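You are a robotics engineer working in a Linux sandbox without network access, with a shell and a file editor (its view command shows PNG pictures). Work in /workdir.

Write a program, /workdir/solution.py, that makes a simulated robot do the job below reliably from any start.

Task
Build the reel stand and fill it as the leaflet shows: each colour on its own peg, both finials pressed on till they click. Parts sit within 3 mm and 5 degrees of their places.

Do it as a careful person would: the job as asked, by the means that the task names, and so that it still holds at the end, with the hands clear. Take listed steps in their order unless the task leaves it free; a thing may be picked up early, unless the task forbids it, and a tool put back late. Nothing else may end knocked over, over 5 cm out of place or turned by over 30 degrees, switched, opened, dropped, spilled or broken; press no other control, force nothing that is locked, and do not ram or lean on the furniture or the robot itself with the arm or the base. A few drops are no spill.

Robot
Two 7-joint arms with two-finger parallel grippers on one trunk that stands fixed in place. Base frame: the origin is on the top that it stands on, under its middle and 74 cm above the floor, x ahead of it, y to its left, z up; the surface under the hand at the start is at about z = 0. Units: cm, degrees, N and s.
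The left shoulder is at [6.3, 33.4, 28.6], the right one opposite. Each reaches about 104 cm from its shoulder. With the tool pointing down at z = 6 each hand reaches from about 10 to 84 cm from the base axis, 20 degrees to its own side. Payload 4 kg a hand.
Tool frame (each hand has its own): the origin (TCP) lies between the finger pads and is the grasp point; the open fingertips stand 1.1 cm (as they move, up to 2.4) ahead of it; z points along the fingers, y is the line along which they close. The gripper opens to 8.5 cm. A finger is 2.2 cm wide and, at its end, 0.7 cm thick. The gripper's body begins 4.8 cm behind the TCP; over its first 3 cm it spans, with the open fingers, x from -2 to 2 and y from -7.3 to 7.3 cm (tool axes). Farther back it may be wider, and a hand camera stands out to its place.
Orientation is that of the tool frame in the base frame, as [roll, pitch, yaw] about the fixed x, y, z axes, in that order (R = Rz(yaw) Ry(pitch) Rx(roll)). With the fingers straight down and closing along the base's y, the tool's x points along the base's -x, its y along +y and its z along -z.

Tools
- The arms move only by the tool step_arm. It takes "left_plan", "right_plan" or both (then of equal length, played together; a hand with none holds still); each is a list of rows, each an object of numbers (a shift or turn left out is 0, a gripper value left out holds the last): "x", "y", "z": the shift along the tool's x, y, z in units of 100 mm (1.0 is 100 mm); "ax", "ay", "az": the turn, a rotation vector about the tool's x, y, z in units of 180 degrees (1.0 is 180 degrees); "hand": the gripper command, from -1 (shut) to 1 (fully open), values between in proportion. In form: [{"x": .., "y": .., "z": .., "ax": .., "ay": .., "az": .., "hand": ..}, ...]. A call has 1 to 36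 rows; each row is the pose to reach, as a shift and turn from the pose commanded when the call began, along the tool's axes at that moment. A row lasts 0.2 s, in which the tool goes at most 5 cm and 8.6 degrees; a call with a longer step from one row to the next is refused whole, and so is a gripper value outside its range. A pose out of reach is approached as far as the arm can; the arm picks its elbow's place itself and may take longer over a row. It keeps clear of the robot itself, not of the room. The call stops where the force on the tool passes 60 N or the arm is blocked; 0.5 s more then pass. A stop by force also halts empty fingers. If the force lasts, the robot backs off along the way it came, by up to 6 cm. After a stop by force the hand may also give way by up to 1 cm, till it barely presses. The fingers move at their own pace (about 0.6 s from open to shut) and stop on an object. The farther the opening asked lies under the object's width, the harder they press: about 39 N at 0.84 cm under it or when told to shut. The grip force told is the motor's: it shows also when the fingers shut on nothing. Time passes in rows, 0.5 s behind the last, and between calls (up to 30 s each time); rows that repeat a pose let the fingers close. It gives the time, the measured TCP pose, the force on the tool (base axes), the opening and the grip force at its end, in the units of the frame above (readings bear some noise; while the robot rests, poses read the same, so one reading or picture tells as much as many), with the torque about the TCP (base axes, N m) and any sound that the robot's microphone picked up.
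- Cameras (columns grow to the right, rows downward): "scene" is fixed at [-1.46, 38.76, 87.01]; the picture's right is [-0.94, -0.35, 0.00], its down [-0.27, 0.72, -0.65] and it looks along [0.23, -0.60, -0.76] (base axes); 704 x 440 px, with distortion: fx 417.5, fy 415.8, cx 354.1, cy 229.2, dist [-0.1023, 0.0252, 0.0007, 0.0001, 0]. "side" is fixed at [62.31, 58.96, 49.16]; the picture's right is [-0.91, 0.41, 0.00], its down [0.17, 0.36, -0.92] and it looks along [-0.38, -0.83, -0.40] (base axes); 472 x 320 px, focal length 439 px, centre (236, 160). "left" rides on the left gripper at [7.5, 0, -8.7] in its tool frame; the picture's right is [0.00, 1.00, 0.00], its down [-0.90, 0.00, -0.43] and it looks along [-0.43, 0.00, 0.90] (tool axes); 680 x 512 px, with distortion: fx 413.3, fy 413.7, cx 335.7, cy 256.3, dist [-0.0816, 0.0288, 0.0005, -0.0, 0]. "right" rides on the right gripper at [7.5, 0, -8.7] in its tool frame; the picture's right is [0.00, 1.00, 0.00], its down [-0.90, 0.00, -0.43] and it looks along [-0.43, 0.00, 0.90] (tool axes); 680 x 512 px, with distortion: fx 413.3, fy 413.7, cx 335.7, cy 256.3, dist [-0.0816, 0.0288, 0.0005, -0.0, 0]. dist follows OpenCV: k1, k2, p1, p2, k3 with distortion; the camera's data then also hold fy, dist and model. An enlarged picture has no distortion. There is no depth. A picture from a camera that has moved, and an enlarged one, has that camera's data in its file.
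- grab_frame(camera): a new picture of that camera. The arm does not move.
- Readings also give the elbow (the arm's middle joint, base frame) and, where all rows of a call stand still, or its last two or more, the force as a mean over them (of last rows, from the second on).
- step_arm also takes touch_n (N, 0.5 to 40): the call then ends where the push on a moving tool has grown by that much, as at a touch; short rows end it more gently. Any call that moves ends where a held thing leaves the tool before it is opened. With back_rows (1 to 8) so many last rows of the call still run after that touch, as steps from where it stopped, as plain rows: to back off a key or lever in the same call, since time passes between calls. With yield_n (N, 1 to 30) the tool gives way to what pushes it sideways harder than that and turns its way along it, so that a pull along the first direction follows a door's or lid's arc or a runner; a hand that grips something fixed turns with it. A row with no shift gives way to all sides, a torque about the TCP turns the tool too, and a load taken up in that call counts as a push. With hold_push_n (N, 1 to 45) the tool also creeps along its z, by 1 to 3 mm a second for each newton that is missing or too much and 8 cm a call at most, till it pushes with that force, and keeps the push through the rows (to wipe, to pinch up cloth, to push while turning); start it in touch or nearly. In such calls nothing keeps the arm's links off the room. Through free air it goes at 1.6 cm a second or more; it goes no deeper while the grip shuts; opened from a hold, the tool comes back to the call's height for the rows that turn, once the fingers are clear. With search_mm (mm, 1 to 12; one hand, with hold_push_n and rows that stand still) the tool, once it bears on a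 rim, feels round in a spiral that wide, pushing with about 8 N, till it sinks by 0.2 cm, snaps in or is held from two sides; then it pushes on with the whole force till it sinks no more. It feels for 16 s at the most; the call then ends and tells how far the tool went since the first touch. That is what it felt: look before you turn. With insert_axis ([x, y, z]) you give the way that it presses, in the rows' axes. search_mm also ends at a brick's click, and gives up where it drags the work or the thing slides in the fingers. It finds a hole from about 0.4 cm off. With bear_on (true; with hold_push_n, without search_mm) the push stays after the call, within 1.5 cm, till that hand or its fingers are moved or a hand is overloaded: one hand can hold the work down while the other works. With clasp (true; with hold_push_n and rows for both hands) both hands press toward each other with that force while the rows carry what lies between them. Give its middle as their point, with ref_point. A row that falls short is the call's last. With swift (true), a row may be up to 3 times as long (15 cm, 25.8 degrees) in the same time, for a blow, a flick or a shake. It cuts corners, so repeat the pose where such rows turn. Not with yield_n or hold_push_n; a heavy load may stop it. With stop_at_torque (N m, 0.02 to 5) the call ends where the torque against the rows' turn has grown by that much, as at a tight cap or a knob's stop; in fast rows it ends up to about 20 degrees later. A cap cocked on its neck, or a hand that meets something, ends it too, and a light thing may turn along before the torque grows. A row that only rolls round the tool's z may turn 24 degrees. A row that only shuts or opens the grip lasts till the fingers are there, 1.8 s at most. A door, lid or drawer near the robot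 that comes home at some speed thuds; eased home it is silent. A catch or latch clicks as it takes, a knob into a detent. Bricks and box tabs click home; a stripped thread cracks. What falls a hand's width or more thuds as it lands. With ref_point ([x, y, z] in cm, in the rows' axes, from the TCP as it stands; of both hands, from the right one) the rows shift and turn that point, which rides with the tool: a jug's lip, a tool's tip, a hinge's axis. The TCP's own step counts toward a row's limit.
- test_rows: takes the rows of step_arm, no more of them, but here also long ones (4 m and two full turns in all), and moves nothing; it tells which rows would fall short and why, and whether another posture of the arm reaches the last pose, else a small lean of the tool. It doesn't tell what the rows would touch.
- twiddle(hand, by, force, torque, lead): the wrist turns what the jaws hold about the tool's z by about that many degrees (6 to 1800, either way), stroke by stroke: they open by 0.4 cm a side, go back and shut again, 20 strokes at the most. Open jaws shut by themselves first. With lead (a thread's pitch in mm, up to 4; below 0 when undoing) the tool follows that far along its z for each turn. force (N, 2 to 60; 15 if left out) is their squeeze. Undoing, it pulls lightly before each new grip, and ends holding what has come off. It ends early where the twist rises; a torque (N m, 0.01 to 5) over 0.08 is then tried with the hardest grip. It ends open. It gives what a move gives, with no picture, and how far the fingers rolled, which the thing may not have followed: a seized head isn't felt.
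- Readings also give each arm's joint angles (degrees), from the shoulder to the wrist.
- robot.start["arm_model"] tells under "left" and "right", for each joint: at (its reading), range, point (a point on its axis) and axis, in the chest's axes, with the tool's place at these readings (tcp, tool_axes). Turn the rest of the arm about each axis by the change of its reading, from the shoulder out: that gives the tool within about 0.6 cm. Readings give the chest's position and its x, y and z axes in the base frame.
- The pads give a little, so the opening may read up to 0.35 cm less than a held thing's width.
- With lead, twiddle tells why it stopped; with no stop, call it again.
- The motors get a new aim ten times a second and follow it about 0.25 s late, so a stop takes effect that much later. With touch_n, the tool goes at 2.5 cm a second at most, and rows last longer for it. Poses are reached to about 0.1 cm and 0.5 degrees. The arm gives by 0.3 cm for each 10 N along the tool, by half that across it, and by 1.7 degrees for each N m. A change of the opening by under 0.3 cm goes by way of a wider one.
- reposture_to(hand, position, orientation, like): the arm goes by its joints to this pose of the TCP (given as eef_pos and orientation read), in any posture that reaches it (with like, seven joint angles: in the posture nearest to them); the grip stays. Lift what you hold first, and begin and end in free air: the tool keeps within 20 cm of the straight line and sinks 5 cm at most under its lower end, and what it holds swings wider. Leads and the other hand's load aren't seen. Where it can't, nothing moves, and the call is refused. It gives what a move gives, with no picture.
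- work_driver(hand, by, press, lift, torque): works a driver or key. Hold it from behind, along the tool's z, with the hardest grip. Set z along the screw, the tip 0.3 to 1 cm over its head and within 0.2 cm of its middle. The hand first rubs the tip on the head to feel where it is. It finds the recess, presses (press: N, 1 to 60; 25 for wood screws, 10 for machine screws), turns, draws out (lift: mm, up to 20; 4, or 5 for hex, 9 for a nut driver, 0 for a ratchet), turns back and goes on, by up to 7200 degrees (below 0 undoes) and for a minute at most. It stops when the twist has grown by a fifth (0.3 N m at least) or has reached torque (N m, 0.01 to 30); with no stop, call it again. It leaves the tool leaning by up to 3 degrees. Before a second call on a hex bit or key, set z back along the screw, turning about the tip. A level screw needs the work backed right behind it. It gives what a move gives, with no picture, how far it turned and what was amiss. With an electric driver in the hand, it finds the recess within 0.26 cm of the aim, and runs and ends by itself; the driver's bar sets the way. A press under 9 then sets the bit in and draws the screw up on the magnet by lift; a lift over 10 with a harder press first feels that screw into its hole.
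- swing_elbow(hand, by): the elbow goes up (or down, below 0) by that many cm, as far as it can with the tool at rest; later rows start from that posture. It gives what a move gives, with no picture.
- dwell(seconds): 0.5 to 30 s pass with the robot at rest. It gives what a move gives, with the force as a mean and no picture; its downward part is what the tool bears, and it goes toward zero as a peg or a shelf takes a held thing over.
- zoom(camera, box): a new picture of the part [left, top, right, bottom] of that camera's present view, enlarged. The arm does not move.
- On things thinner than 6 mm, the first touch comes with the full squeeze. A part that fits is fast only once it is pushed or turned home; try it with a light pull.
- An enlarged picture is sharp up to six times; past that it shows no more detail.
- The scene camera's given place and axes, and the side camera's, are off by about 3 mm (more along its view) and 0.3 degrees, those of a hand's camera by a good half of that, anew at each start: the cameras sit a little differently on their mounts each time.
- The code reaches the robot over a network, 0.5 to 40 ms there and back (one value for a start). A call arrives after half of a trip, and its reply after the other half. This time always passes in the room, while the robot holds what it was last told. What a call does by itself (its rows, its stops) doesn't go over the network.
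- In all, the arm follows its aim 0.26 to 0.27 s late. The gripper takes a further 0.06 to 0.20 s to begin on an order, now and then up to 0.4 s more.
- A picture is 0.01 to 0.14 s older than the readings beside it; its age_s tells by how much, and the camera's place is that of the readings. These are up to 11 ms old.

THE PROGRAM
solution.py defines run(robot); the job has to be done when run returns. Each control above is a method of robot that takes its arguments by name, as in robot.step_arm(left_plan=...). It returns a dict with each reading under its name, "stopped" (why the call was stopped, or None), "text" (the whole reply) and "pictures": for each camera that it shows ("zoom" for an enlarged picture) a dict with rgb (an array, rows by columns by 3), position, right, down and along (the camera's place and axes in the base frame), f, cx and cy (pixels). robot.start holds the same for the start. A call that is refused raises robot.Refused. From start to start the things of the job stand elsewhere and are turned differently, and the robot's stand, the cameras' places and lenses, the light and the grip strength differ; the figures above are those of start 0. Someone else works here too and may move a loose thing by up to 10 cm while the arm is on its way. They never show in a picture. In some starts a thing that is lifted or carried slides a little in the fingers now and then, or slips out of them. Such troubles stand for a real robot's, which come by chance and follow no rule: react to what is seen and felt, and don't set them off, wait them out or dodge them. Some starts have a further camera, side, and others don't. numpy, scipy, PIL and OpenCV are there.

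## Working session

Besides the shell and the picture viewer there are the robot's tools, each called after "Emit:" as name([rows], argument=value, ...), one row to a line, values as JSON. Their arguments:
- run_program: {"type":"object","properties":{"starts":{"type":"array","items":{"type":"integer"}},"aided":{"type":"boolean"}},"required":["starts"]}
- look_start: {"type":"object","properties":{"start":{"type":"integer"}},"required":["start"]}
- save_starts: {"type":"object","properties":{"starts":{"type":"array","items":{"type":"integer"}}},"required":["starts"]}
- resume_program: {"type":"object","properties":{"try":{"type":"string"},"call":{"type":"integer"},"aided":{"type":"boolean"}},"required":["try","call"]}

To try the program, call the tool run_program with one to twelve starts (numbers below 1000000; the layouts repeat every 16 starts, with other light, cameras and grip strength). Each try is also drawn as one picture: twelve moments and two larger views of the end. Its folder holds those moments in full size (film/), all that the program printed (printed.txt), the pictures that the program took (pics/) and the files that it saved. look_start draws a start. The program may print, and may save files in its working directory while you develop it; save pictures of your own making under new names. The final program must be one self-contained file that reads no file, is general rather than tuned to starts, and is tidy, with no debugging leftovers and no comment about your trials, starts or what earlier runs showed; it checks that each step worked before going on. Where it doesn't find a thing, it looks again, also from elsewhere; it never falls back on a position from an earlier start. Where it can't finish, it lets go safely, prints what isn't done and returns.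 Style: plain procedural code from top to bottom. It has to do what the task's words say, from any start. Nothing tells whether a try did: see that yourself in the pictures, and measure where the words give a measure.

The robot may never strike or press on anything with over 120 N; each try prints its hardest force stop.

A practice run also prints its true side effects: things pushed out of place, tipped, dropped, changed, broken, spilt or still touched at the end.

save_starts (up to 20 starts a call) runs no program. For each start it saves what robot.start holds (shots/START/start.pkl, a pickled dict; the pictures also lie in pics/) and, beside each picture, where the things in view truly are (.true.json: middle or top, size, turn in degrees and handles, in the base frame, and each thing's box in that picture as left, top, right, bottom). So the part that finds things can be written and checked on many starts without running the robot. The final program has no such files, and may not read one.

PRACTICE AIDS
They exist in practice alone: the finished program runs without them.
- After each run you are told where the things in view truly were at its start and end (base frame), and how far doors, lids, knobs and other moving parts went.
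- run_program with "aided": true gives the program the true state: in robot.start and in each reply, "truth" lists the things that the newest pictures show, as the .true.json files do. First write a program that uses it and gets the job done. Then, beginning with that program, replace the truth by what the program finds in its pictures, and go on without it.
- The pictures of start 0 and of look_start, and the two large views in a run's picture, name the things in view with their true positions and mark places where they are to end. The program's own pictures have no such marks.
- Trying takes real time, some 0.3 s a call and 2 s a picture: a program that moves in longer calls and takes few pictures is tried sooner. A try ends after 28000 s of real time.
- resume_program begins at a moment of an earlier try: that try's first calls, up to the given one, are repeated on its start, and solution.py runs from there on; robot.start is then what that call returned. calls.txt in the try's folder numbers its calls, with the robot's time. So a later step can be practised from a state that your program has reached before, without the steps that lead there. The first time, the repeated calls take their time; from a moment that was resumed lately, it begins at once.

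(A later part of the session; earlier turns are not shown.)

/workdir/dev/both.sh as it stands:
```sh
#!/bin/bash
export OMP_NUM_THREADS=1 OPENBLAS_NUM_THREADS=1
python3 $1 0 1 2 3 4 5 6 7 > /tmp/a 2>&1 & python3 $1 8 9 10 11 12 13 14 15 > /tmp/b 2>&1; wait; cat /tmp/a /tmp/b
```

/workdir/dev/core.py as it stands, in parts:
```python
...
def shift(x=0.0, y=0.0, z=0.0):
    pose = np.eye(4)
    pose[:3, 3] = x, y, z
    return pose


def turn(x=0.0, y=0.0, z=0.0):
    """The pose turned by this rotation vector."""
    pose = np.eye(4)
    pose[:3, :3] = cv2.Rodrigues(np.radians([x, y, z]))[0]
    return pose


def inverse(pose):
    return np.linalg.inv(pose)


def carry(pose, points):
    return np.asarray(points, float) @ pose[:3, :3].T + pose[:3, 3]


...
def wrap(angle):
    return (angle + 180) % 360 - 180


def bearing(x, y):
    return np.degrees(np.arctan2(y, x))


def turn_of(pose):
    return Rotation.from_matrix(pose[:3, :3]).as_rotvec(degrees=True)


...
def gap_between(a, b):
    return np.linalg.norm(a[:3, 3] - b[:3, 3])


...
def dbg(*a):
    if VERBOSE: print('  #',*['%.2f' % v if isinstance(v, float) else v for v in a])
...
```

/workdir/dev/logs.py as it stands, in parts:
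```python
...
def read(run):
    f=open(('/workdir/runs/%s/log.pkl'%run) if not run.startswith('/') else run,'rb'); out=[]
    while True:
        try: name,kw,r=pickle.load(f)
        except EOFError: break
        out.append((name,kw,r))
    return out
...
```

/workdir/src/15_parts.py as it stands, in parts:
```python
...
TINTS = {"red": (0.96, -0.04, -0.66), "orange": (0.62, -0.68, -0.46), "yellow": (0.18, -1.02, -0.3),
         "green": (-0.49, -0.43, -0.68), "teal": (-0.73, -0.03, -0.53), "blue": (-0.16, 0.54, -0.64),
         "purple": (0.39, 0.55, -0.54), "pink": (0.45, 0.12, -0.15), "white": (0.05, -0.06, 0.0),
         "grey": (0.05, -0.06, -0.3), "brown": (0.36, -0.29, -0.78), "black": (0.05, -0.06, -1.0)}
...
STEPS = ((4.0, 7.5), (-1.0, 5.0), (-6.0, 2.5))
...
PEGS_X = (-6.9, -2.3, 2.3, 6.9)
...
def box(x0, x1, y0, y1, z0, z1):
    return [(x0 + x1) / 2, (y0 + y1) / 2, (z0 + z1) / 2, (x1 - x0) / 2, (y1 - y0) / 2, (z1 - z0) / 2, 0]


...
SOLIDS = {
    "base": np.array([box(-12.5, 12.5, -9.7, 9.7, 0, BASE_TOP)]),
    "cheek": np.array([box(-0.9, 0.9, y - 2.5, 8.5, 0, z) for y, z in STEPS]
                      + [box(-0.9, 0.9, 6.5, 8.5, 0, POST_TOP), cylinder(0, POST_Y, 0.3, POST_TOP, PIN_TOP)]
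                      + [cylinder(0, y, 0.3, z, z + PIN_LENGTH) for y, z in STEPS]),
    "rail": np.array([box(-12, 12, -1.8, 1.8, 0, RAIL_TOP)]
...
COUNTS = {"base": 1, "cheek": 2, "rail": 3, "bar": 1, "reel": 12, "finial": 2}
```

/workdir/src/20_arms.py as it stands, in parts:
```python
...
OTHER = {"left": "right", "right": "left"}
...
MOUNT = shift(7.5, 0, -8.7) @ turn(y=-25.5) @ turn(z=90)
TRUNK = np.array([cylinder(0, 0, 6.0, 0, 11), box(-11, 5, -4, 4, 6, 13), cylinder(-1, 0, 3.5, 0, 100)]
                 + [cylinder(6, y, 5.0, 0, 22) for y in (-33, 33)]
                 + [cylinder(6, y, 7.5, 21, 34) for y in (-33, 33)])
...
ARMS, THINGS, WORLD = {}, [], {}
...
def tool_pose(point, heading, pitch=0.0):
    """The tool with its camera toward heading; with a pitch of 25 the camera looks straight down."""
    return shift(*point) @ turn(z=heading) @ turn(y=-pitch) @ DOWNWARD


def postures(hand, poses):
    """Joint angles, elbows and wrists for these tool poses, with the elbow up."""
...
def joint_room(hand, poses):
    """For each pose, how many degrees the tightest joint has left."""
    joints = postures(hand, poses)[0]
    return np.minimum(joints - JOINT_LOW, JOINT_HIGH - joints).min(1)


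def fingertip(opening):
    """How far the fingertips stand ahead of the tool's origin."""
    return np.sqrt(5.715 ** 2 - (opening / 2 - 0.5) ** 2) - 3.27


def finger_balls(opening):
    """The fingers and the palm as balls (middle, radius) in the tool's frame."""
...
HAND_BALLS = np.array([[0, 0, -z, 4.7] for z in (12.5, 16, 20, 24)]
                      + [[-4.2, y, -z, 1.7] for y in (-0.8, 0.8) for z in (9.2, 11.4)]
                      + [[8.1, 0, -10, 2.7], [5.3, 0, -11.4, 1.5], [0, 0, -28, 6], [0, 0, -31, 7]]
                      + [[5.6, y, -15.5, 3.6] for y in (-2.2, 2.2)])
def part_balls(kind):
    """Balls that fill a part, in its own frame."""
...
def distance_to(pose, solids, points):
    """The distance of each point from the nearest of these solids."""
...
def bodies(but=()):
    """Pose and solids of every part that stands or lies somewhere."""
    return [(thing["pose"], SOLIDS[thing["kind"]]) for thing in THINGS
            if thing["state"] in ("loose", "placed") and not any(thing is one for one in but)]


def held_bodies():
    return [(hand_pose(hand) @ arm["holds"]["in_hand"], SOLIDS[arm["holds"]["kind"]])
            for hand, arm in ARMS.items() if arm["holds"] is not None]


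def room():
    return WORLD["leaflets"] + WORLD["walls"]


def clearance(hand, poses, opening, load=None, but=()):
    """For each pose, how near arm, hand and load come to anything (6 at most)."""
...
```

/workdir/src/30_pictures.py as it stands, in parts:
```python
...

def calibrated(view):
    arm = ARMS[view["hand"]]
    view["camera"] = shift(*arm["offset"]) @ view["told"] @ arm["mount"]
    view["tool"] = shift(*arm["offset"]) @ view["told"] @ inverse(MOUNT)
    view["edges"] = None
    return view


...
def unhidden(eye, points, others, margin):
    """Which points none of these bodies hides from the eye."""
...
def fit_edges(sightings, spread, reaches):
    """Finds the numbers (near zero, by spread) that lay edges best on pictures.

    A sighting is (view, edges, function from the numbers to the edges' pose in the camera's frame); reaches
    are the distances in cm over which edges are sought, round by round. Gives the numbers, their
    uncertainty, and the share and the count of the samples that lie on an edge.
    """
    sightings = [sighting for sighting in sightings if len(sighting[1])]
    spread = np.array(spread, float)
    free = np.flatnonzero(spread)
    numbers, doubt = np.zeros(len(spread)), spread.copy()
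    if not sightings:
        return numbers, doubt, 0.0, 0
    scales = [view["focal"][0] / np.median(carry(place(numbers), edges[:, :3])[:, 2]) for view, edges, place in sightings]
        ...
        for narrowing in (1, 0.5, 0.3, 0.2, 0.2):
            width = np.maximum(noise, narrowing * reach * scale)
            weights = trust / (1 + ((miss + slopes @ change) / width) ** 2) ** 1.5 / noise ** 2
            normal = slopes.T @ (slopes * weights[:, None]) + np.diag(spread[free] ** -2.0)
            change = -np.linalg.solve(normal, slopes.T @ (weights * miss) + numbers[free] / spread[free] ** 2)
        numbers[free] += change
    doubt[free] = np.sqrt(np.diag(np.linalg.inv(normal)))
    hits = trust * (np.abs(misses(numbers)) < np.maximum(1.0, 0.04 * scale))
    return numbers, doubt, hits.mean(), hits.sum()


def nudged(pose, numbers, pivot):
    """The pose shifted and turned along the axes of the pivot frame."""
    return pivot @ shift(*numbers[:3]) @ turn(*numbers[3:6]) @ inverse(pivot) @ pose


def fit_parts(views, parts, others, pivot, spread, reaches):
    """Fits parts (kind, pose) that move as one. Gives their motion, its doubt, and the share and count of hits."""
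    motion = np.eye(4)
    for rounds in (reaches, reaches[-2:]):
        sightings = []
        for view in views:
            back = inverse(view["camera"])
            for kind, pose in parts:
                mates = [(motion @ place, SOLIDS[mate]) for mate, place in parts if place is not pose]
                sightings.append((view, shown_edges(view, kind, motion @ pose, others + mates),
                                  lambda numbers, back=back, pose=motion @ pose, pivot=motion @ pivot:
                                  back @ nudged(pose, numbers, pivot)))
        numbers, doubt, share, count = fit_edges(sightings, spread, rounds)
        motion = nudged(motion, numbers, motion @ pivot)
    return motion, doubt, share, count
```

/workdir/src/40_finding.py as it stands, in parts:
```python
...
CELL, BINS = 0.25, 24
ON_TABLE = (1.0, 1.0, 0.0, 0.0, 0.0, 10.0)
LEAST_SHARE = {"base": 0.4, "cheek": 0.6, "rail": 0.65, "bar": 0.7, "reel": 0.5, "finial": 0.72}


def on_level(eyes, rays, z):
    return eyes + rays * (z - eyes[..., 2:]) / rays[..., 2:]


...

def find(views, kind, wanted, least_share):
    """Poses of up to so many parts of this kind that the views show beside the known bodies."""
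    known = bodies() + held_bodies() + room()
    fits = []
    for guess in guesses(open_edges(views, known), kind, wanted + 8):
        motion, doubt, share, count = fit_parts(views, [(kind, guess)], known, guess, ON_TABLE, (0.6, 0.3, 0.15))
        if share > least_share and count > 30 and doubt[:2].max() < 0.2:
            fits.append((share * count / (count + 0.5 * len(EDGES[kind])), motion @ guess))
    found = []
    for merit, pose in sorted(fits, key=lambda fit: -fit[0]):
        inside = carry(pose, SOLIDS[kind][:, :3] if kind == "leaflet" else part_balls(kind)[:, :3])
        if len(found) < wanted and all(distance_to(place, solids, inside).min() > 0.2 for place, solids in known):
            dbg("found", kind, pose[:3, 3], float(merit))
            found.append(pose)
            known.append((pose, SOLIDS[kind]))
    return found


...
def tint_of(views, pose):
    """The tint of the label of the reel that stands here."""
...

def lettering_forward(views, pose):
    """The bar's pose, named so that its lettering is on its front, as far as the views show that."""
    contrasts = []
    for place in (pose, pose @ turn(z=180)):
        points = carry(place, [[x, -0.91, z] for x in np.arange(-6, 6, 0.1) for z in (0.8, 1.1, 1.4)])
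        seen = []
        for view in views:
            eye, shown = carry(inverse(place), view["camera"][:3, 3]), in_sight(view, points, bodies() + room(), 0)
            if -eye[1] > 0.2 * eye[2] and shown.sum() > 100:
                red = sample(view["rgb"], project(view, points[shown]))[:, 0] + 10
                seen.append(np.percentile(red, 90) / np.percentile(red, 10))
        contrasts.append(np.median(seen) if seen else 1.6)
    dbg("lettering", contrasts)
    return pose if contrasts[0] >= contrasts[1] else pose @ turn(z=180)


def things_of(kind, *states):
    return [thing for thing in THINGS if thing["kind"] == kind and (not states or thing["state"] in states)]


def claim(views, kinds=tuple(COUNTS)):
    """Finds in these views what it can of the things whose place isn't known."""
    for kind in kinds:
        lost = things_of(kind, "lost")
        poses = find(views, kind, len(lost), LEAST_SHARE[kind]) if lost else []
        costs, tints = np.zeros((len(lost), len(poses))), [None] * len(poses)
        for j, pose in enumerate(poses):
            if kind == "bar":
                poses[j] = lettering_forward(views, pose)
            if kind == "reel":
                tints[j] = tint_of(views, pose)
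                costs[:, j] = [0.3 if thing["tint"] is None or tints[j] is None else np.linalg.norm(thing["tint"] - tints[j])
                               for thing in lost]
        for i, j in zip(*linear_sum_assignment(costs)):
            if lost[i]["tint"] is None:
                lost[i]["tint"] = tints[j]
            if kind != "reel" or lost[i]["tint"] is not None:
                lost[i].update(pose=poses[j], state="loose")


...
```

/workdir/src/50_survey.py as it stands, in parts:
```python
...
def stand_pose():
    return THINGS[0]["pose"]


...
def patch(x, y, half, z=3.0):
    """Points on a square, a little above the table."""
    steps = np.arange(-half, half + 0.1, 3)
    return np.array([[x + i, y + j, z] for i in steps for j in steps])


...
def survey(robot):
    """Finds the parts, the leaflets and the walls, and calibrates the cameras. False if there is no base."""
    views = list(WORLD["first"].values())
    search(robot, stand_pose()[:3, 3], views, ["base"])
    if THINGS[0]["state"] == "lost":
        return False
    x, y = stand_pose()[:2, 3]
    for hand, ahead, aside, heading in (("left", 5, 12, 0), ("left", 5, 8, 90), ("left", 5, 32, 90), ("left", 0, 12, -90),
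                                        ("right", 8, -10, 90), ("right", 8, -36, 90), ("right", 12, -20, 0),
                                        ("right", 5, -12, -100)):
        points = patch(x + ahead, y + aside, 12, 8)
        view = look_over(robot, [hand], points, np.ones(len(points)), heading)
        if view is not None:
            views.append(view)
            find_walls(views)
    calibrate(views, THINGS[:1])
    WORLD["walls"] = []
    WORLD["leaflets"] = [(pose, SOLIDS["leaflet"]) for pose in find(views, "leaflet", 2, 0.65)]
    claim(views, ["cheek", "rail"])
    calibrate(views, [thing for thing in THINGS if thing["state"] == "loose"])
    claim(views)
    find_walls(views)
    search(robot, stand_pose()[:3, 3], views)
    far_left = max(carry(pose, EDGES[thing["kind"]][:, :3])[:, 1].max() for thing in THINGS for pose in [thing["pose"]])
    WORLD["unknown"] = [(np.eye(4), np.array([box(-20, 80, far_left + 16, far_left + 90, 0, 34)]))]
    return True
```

View /workdir/view/f.png

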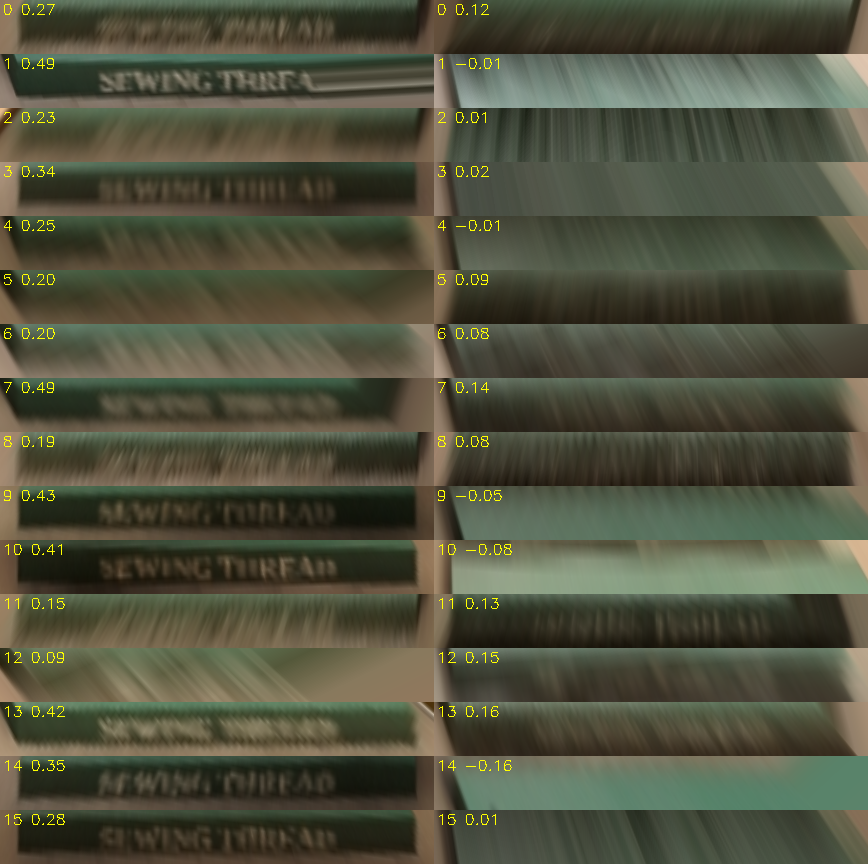

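```bash
cd /workdir && python3 - <<'EOF'
p='/workdir/src/40_finding.py'; s=open(p).read()
a=s.index('def lettering_forward'); b=s.index('def things_of')
s=s[:a]+s[b:]
a=s.index('def claim'); b=s.index('def calibrate')
s=s[:a]+'''def claim(views, kinds=tuple(COUNTS)):
    """Finds in these views what it can of the things whose place isn't known."""
    for kind in kinds:
        lost = things_of(kind, "lost")
        poses = find(views, kind, [thing["pose"] for thing in lost]) if lost else []
        tints = [tint_of(views, pose) if kind == "reel" else np.zeros(3) for pose in poses]
        costs = [[0.3 if thing["tint"] is None or tint is None else np.linalg.norm(thing["tint"] - tint) for tint in tints]
                 for thing in lost]
        for i, j in zip(*linear_sum_assignment(np.reshape(costs, (len(lost), len(poses))))):
            if lost[i]["tint"] is None:
                lost[i]["tint"] = tints[j]
            if lost[i]["tint"] is not None:
                lost[i].update(pose=poses[j], state="loose")


'''+s[b:]
s=s.replace('''def find(views, kind, wanted, least_share):
    """Poses of up to so many parts of this kind that the views show beside the known bodies."""
    known = bodies() + held_bodies() + room()''','''def find(views, kind, last_poses):
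    """Where the views show, beside the known bodies, the parts of this kind that were last at these poses."""
    known, wanted = bodies() + held_bodies() + room(), len(last_poses)''')
s=s.replace('''kind, wanted + 8):
        motion, doubt, share, count = fit_parts(views, [(kind, guess)], known, guess, ON_TABLE, (0.6, 0.3, 0.15))
        if share > least_share and count > 30 and doubt[:2].max() < 0.2:''','''kind, wanted + 8) + last_poses[:2]:
        motion, doubt, share, count = fit_parts(views, [(kind, guess)], known, guess, on_table(kind), (0.6, 0.3, 0.15))
        if share > LEAST_SHARE[kind] and count > 35 and doubt[:2].max() < 0.2:''')
s=s.replace('ON_TABLE = (1.0, 1.0, 0.0, 0.0, 0.0, 10.0)\n','').replace('"finial": 0.72}','"finial": 0.72, "leaflet": 0.6}')
s=s.replace('''def on_level(''','''def on_table(kind):
    """The spread of a fit in which a part may slide and turn on the table."""
    return 1.0, 1.0, 0.0, 0.0, 0.0, 0.0 if kind in ROUND else 10.0


def on_level(''')
s+='''

def see_loose(view):
    """Checks the places of the loose things in this view. True if none has moved."""
    steady, doubtful = True, []
    for thing in THINGS:
        if thing["state"] == "loose" and gap_between(thing["pose"], view["camera"]) < 1.7 * view["camera"][2, 3]:
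            kind, pose = thing["kind"], thing["pose"]
            motion, doubt, share, count = fit_parts([view], [(kind, pose)], bodies([thing]) + held_bodies() + room(), pose,
                                                    0.3 * np.array(on_table(kind)), (0.5, 0.25, 0.1))
            if count > 35 and share > 0.75:
                thing["pose"] = motion @ pose
            elif count > 35:
                dbg("doubtful", kind, pose[:2, 3], float(share), count)
                thing["state"] = "lost"
                doubtful.append((thing, pose, share))
    claim([view])
    for thing, pose, share in doubtful:
        if share > 0.4:
            thing["state"] = "loose"
        steady = steady and thing["state"] == "loose" and gap_between(thing["pose"], pose) < 0.6
    return steady


def see_stand(view):
    """Fits the stand as a whole, and then each part that carries others. False if it isn't where it was."""
    placed = [thing for thing in THINGS if thing["state"] == "placed"]
    motion, doubt, share, count = fit_parts(
        [view], [(thing["kind"], thing["pose"]) for thing in placed], bodies(placed) + held_bodies() + room(),
        stand_pose(), (0.5, 0.5, 0.1, 0, 0, 3), (0.8, 0.4, 0.2, 0.1))
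    dbg("stand", (motion @ stand_pose() - stand_pose())[:3, 3], turn_of(motion)[2], doubt[[0, 1, 2, 5]], float(share), count)
    if share < 0.45:
        return False
    level = shift(z=-motion[2, 3])
    view["camera"] = level @ view["camera"]
    for thing in placed:
        thing["pose"] = level @ motion @ thing["pose"]
    for thing in placed:
        if thing["kind"] not in ROUND:
            motion, _, share, count = fit_parts([view], [(thing["kind"], thing["pose"])], bodies([thing]) + held_bodies(),
                                                thing["pose"], (0.05, 0.05, 0, 0, 0, 0.3), (0.15, 0.1))
            if share > 0.6 and count > 40:
                thing["pose"] = motion @ thing["pose"]
    return True


def see_load(view):
    """Fits where the held part sits in the fingers. False if it isn't seen there."""
    thing, tool = ARMS[view["hand"]]["holds"], view["tool"]
    pivot, best = tool @ shift(z=1.4), (0.45, None)
    for slide in ((0, 0, 0), (0, 0.6, 0), (0.5, 0, 0), (-0.5, 0, 0), (0, 0, 12), (0, 0, -12), (0, 1.2, 0), (0, -0.6, 0)):
        pose = nudged(tool @ thing["in_hand"], (slide[0], 0, slide[1], 0, slide[2], 0), pivot)
        motion, doubt, share, count = fit_parts([view], [(thing["kind"], pose)], [], pivot, (0.3, 0.15, 0.3, 0.5, 4, 0.7),
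                                                (0.4, 0.2, 0.1, 0.05))
        if share > best[0]:
            best = (share, inverse(tool) @ motion @ pose)
        if share > 0.7:
            break
    if best[1] is not None:
        dbg("load", (best[1] - thing["in_hand"])[:3, 3], turn_of(best[1] @ inverse(thing["in_hand"])), doubt, float(best[0]), count)
        thing["in_hand"] = best[1]
    return best[1] is not None
'''
open(p,'w').write(s)
p='/workdir/src/30_pictures.py'; s=open(p).read()
s=s.replace("hits.mean(), hits.sum()","hits.mean(), len(hits)").replace("uncertainty, and the share and the count of the samples that lie on an edge.","uncertainty, the share of the samples that lie on an edge, and the count of samples.")
s=s.replace("its doubt, and the share and count of hits.","and the rest as fit_edges does.")
open(p,'w').write(s)
p='/workdir/src/15_parts.py'; s=open(p).read()
s+='ROUND = ("reel", "finial")\n'
open(p,'w').write(s)
p='/workdir/src/50_survey.py'; s=open(p).read()
s=s.replace('find(views, "leaflet", 2, 0.65)','find(views, "leaflet", [np.eye(4)])')
a=s.index('    far_left ='); 
s=s[:a]+'''    left_end = max(carry(pose, solids[:, :3])[:, 1].max() for pose, solids in bodies())
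    WORLD["unknown"] = [(np.eye(4), np.array([box(-20, 80, left_end + 18, left_end + 90, 0, 34)])),
                        (np.eye(4), np.array([box(53, 80, left_end + 5, left_end + 20, 0, 27)]))]
    return True
'''
open(p,'w').write(s)
EOF
cat > src/60_planning.py <<'EOF'
# ------------------------------------------------------------------------------------------ choosing grasps

HOVER = 9.0
# Grips of each part: the pads' middle (x, y), the height of their lowest corner, how far they reach past
# their middle, the camera's side, the width gripped, and how much this grip is avoided.
GRIPS = {
    "cheek": [(0, -0.3, 2.0, 1.5, -90, 1.8, 0), (0, 0, 3.0, 1.0, -90, 1.8, 0.1), (0, 2.7, 5.2, 1.1, -90, 1.8, 0.15),
              (0, 7.5, 10.8, 1.3, -90, 1.8, 0.4), (0, 7.5, 10.8, 1.3, 0, 2.0, 0.6), (0, 7.5, 10.8, 1.3, 180, 2.0, 0.6)],
    "rail": [(0, 0, 0.3, 0.45, 0, 3.6, 0), (3.0, 0, 0.3, 0.45, 0, 3.6, 0.3), (-3.0, 0, 0.3, 0.45, 0, 3.6, 0.3)],
    "bar": [(4.6, 0, 0.4, 0.9, 0, 1.8, 0), (7.0, 0, 0.4, 0.9, 0, 1.8, 0.4), (4.6, 0, 1.2, 0.5, 0, 1.8, 0.5)],
    "reel": [(0, 0, 2.0, 1.2, 0, 2.9, 0), (0, 0, 2.8, 0.8, 0, 2.9, 0.2)],
    "finial": [(0, 0, 0.5, 1.2, 0, 2.16, 0)],
}
PITCHES = (0, 12, -12, 24, -24, 36, -36, 48, -48, 60, -60)
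SPINS = {"cheek": [0], "rail": [0, 180], "bar": [0, 180], "reel": range(0, 360, 15), "finial": range(0, 360, 15)}


def grasps(kind):
    """The tool's poses in a part's frame, each with its width and its cost, the cheapest first."""
    found = []
    for x, y, low, reach, heading, width, cost in GRIPS[kind]:
        hand = np.vstack([finger_balls(width + 1), HAND_BALLS])
        for pitch in PITCHES:
            height = low + reach * np.cos(np.radians(pitch)) + 1.1 * abs(np.sin(np.radians(pitch)))
            pose = tool_pose((x, y, height), heading, pitch) @ shift(z=reach - fingertip(width))
            if (distance_to(np.eye(4), SOLIDS[kind], carry(pose, hand[:, :3])) - hand[:, 3]).min() > 0.3:
                found.append((cost + abs(pitch) / 120 + (pitch < 0) * 0.05, width, pose))
    return sorted(found, key=lambda grasp: grasp[0])


def gaps_above(hand, poses, opening, thing):
    """For each pose, the hand's least clearance there and on the way straight up."""
    chain = np.array([shift(z=rise) @ pose for pose in poses for rise in (0, 1.2, 2.5, 4.5, 6.5, HOVER)])
    return clearance(hand, chain, opening, but=[thing, OTHER[hand]]).reshape(len(poses), -1).min(1)


def best_spin(hand, place, grasp, opening, thing):
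    """The merit and the turn of the best way to hold a part at this place; the merit is negative if there is none."""
    spins = np.array([turn(z=spin) for spin in SPINS[thing["kind"]]])
    poses = place @ spins @ grasp
    rooms = np.minimum(joint_room(hand, poses), joint_room(hand, shift(z=HOVER) @ poses))
    able = (rooms > 0) & (poses[:, 2, 2] < -0.45) & (np.abs(poses[:, 2, 1]) < 0.15)
    if not able.any():
        return -1, None
    gaps = gaps_above(hand, poses[able], opening, thing)
    eyes = (shift(z=HOVER) @ poses[able] @ MOUNT)[:, :3, 3]
    shown = unhidden(poses[0, :3, 3], eyes, bodies([thing]) + [(np.eye(4), TRUNK)], 0.5)
    merits = np.where(gaps > 0.05, 2 * np.minimum(gaps, 0.5) + 0.02 * np.minimum(gaps, 3) + 0.3 * shown
                      + 0.05 * np.minimum(rooms[able], 6) + 0.001 * rooms[able], -1)
    merits -= np.abs(postures(hand, poses[able])[0][:, 6]) / 3000
    return merits.max(), spins[able][merits.argmax()]


def plan_move(thing, start, goal):
    """The best hand and grasp to take a part from one place to another, or None."""
    best, best_merit = None, -np.inf
    for cost, width, grasp in grasps(thing["kind"]):
        for hand in ARMS:
            price = 2 * cost + 0.25 * ARMS[hand]["parked"]
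            if 3.4 - price <= best_merit:
                continue
            taking, take_spin = best_spin(hand, start, grasp, width + 0.7, thing)
            giving, give_spin = best_spin(hand, goal, grasp, width + 0.5, thing) if taking > 0 else (-1, None)
            if giving > 0 and taking + giving - price > best_merit:
                best_merit = taking + giving - price
                best = {"hand": hand, "width": width, "grasp": grasp, "take_spin": take_spin, "give_spin": give_spin,
                        "merit": best_merit}
    return best


def free_spots(thing, near):
    """Upright poses for a part on free places of the table, the nearest to this point first."""
    balls = part_balls(thing["kind"])[::3]
    spots = patch(near[0], near[1], 45, 0)
    spots = spots[(spots[:, 0] > 12) & (spots[:, 0] < 62)]
    poses = np.array([shift(*spot) @ turn(z=yaw) for spot in spots[np.argsort(np.linalg.norm(spots - near, axis=1))]
                      for yaw in ([0] if thing["kind"] in ROUND else [0, 90, 180, 270])])
    points = balls[:, :3] @ poses[:, :3, :3].swapaxes(1, 2) + poses[:, None, :3, 3]
    for pose, solids in bodies([thing]) + room() + WORLD["unknown"] + [(np.eye(4), TRUNK)]:
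        free = (distance_to(pose, solids, points) - balls[:, 3]).min(1) > 3.5
        poses, points = poses[free], points[free]
    return poses


def widest_opening(hand, pose, width, thing):
    for extra in (2.4, 1.6, 1.0, 0.7):
        if gaps_above(hand, [pose], width + extra, thing)[0] > extra / 4:
            break
    return width + extra
EOF
cat > dev/t9.py <<'EOF'
from sv import *
import sys
core.VERBOSE=False
def desc(plan,th,goal):
    if plan is None: return 'NONE'
    h=plan['hand']; a=th['pose']@plan['take_spin']@plan['grasp']; b=goal@plan['give_spin']@plan['grasp']
    pitch=np.degrees(np.arcsin(plan['grasp'][2,0]))
    ga,gb=gaps_above(h,[a],plan['width']+0.7,th)[0],gaps_above(h,[b],plan['width']+0.5,th)[0]
    s=h[0].upper()+('%+d'%round(pitch) if abs(pitch)>1 else '')
    if th['kind']=='cheek': s+='@%.0f'%carry(plan['grasp'],[0,0,1.2])[1]
    if min(ga,gb)<0.3: s+='(%.2f,%.2f)'%(ga,gb)
    return s
for n in map(int,sys.argv[1:]):
  for flip in (0,180):
    views,truth=found(n); t=time.time(); out=[]
    B=THINGS[0]; B['pose']=B['pose']@turn(z=flip); B['state']='placed'; S=B['pose']
    seats=[('cheek',shift(x,0,0.8)) for x in(-10.5,10.5)]+[('rail',shift(0,y,z+0.8)) for y,z in STEPS[::-1]]+[('reel',shift(x,y,z+2)) for y,z in STEPS for x in PEGS_X]+[('bar',shift(0,7.5,14.3))]+[('finial',shift(x,7.5,16.5)) for x in(-10.5,10.5)]
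    R=things_of('reel','loose'); i,j=linear_sum_assignment([[((r['tint']-np.array(c))**2).sum() for r in R] for c in TINTS.values()]); R=[R[k] for k in j]
    for kind,seat in seats:
        cands=[R.pop(0)] if kind=='reel' else things_of(kind,'loose')
        P=[(plan_move(th,th['pose'],S@seat),th) for th in cands]
        plan,th=max(P,key=lambda p:-9 if p[0] is None else p[0]['merit'])
        out.append(desc(plan,th,S@seat)); th.update(pose=S@seat,state='placed')
        if plan: ARMS[plan['hand']]['parked']=False; ARMS[OTHER[plan['hand']]]['parked']=True
    print(n,S[:2,3].round(),'%4d'%wrap(bearing(*S[:2,0])-90),' '.join(out[:2]),'|',*out[2:5],'|',*out[5:17],'|',*out[17:],'%.0fs'%(time.time()-t),flush=True)
EOF
python3 dev/build.py dev/x_survey.py; cd dev; ./both.sh t9.py
```

```text
0 [ 27. -26.]   77 R@0 NONE | R+12 L L | R R R-12 R-24 R R-12 R-12 R-36 R-12 R R-12 R-12 | R R R-24 2s
0 [ 27. -26.] -102 R+12@7 R@0 | L L L | R+12 R R R R-24 R+24 R+12 R-36 R-48 R-36 R+12 R | R R R 2s
1 [ 26. -28.]  -83 R-24@8 R@0 | L L L+12 | L+48 R-12 R R R-48 R-24 R+12 R R-36 R-24 R+12 R | R R-12 R 2s
1 [ 26. -28.]   96 R@0 R-36@8 | L L L+12 | R-36 R-12 R-12 R-24 R-36 R-12 R-12 R-24 R R-12 R-12 R-24 | R R R-24 2s
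2 [31.  6.]    8 L@-0 L@-0 | R R L-12 | R-12 L L-36 L+12 L+12 L L L+12 L+12 L+24 L+12 R-12 | R R L+24 2s
2 [31.  6.] -171 L@-0 L@-0 | R R+12 L-12 | R-12 L L-36 L+12 R R+12 R L+12 L+12 L+24 L+12 R-12 | R R L+24 2s
3 [30. -3.]    0 L@-0 L@8 | R R+12 NONE | L+12 R+12 R L R R R-36 L R R-12 R-24 R | R-36 R+12 R-36 3s
3 [30. -3.] -179 L@-0 L@8 | R R+12 NONE | L+12 R+12 R L R R L-24 L R R+12 L+12 R | R+12 R+12 R-36 3s
4 [ 25. -34.]   11 R-12@3 R-24@8 | L L L+12 | R-12 R-24 R-24 R-36 R+12 R-12 R+12 R-12 R R+12 R-12 R+12 | R-24 R R-12 2s
4 [ 25. -34.] -168 R@8 R@8 | R-36 L L+12 | R R R R-36 R-12 R-12 R-12 R+24 R-48 NONE R-48 R-36 | R R R 3s
5 [29.  4.]   -4 L@-0 L@-0 | R L-12 NONE | L L+12 L+12 L L+12 L L-24 L R R L R | R-12 R R 2s
5 [29.  4.]  175 L@-0 L@-0 | R L-12 R | L L+12 L+12 L L+12 L L-24 L R R L R | R R R 2s
6 [ 27. -31.]    1 R-12@8 R-12@8 | R L L | R-12 R-24 R+12 R-12 R+12 R+12 R-12 R R R R R | R-24 R R-12 2s
6 [ 27. -31.] -178 R@8 R@8 | L+12 L L | R R R R-12 R+12 R+12 R-12 R-36 R-36 NONE L+12 R-48 | R R R-12 3s
7 [ 26. -34.]   -9 R-24@3 R-12@3 | R L+12 L | R-12 R-24 R+12 R-12 R-24 R+12 R-12 R+12 R R+12 R+12 R | R-24 R-12 R-12 2s
7 [ 26. -34.]  170 R@8 R@8 | L+24 L L+12 | R R R R R-24 R+12 R-12 R-36 R-36 NONE NONE R-48 | R R R+12 3s
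8 [25.  8.]  -77 R@-0 R@-0 | R R L | L-12 L L+24 L L-12 L-12 R R-12 R R R R-24 | R R L 1s
8 [25.  8.]  102 R@-0 R@-0 | R R L | L-12 L L+24 L L-12 L-12 R R-12 R R R R-24 | R R L 1s
9 [29.  1.]   87 L@-0 L@-0 | R R L-12 | L+24 R R L L L L L L L-12 L+12 R | R R L 1s
9 [29.  1.]  -92 L@-0 L@-0 | R R L-12 | L+24 R R L L L L L L L-12 L+12 R | R-24 R L 1s
10 [35. 17.]    4 R@-0 R@-0 | L L-24 L(0.25,1.35) | R R L L L+12 L L R+12 R-36 L+12 L L | L L L 2s
10 [35. 17.] -175 R@-0 R@-0 | L L-24 NONE | R R L L R R R+12 R+12 R-36 R-12 R R | R R+12 R 2s
11 [26. -1.]    3 L-12@3 L@-0 | R R R | L-24 L L+24 R L R-36 R+12 L+24 L L+12 R+12 L+12 | L L+12 L-12 2s
11 [26. -1.] -176 L-12@3 L@-0 | R R R | L-24 L L+24 R L R-36 R+12 L+24 L L+12 R+12 L+12 | L L+12 L-12 2s
12 [25. 11.]    4 L@0 R@-0 | R L-12 L-24 | L L-36 L R L L L+12 L L L L+12 R+12 | R(0.26,1.84) R L+12 2s
12 [25. 11.] -175 R@0 R@-0 | R L-12 L-24 | L L+36 L L L+12 L L+12 L L-12 L+12 L+12 R+12 | R R L 2s
13 [21.  6.]   83 L@-0 R@-0 | R R L-12 | L L-12 L L-24 R L R R L L+12 R R-24 | R R R 1s
13 [21.  6.]  -96 L@-0 L@-0 | L-12 R R | R L-12 L L-24 R L R R L L+12 R R-24 | R R R 1s
14 [23.  7.]  -73 L@-0 L@-0 | R R L-12 | L+12 L L-12 L R-12 R R-24 R-36 L R R R | R R L 1s
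14 [23.  7.]  106 L@-0 R@-0 | R R L-12 | L+12 L L-12 L R-12 R R-12 R-24 L R R R | R R L 2s
15 [24. 15.]   78 R@-0 R@-0 | R L-12 L-12 | R R R R R R+12 R R L L+12 L+24 R | R R R+12 2s
15 [24. 15.] -101 L-24@-0 L@-0 | L L-12 L-12 | R R R R R R+12 R R R-12 L L+12 L | L L-12 L 2s
```

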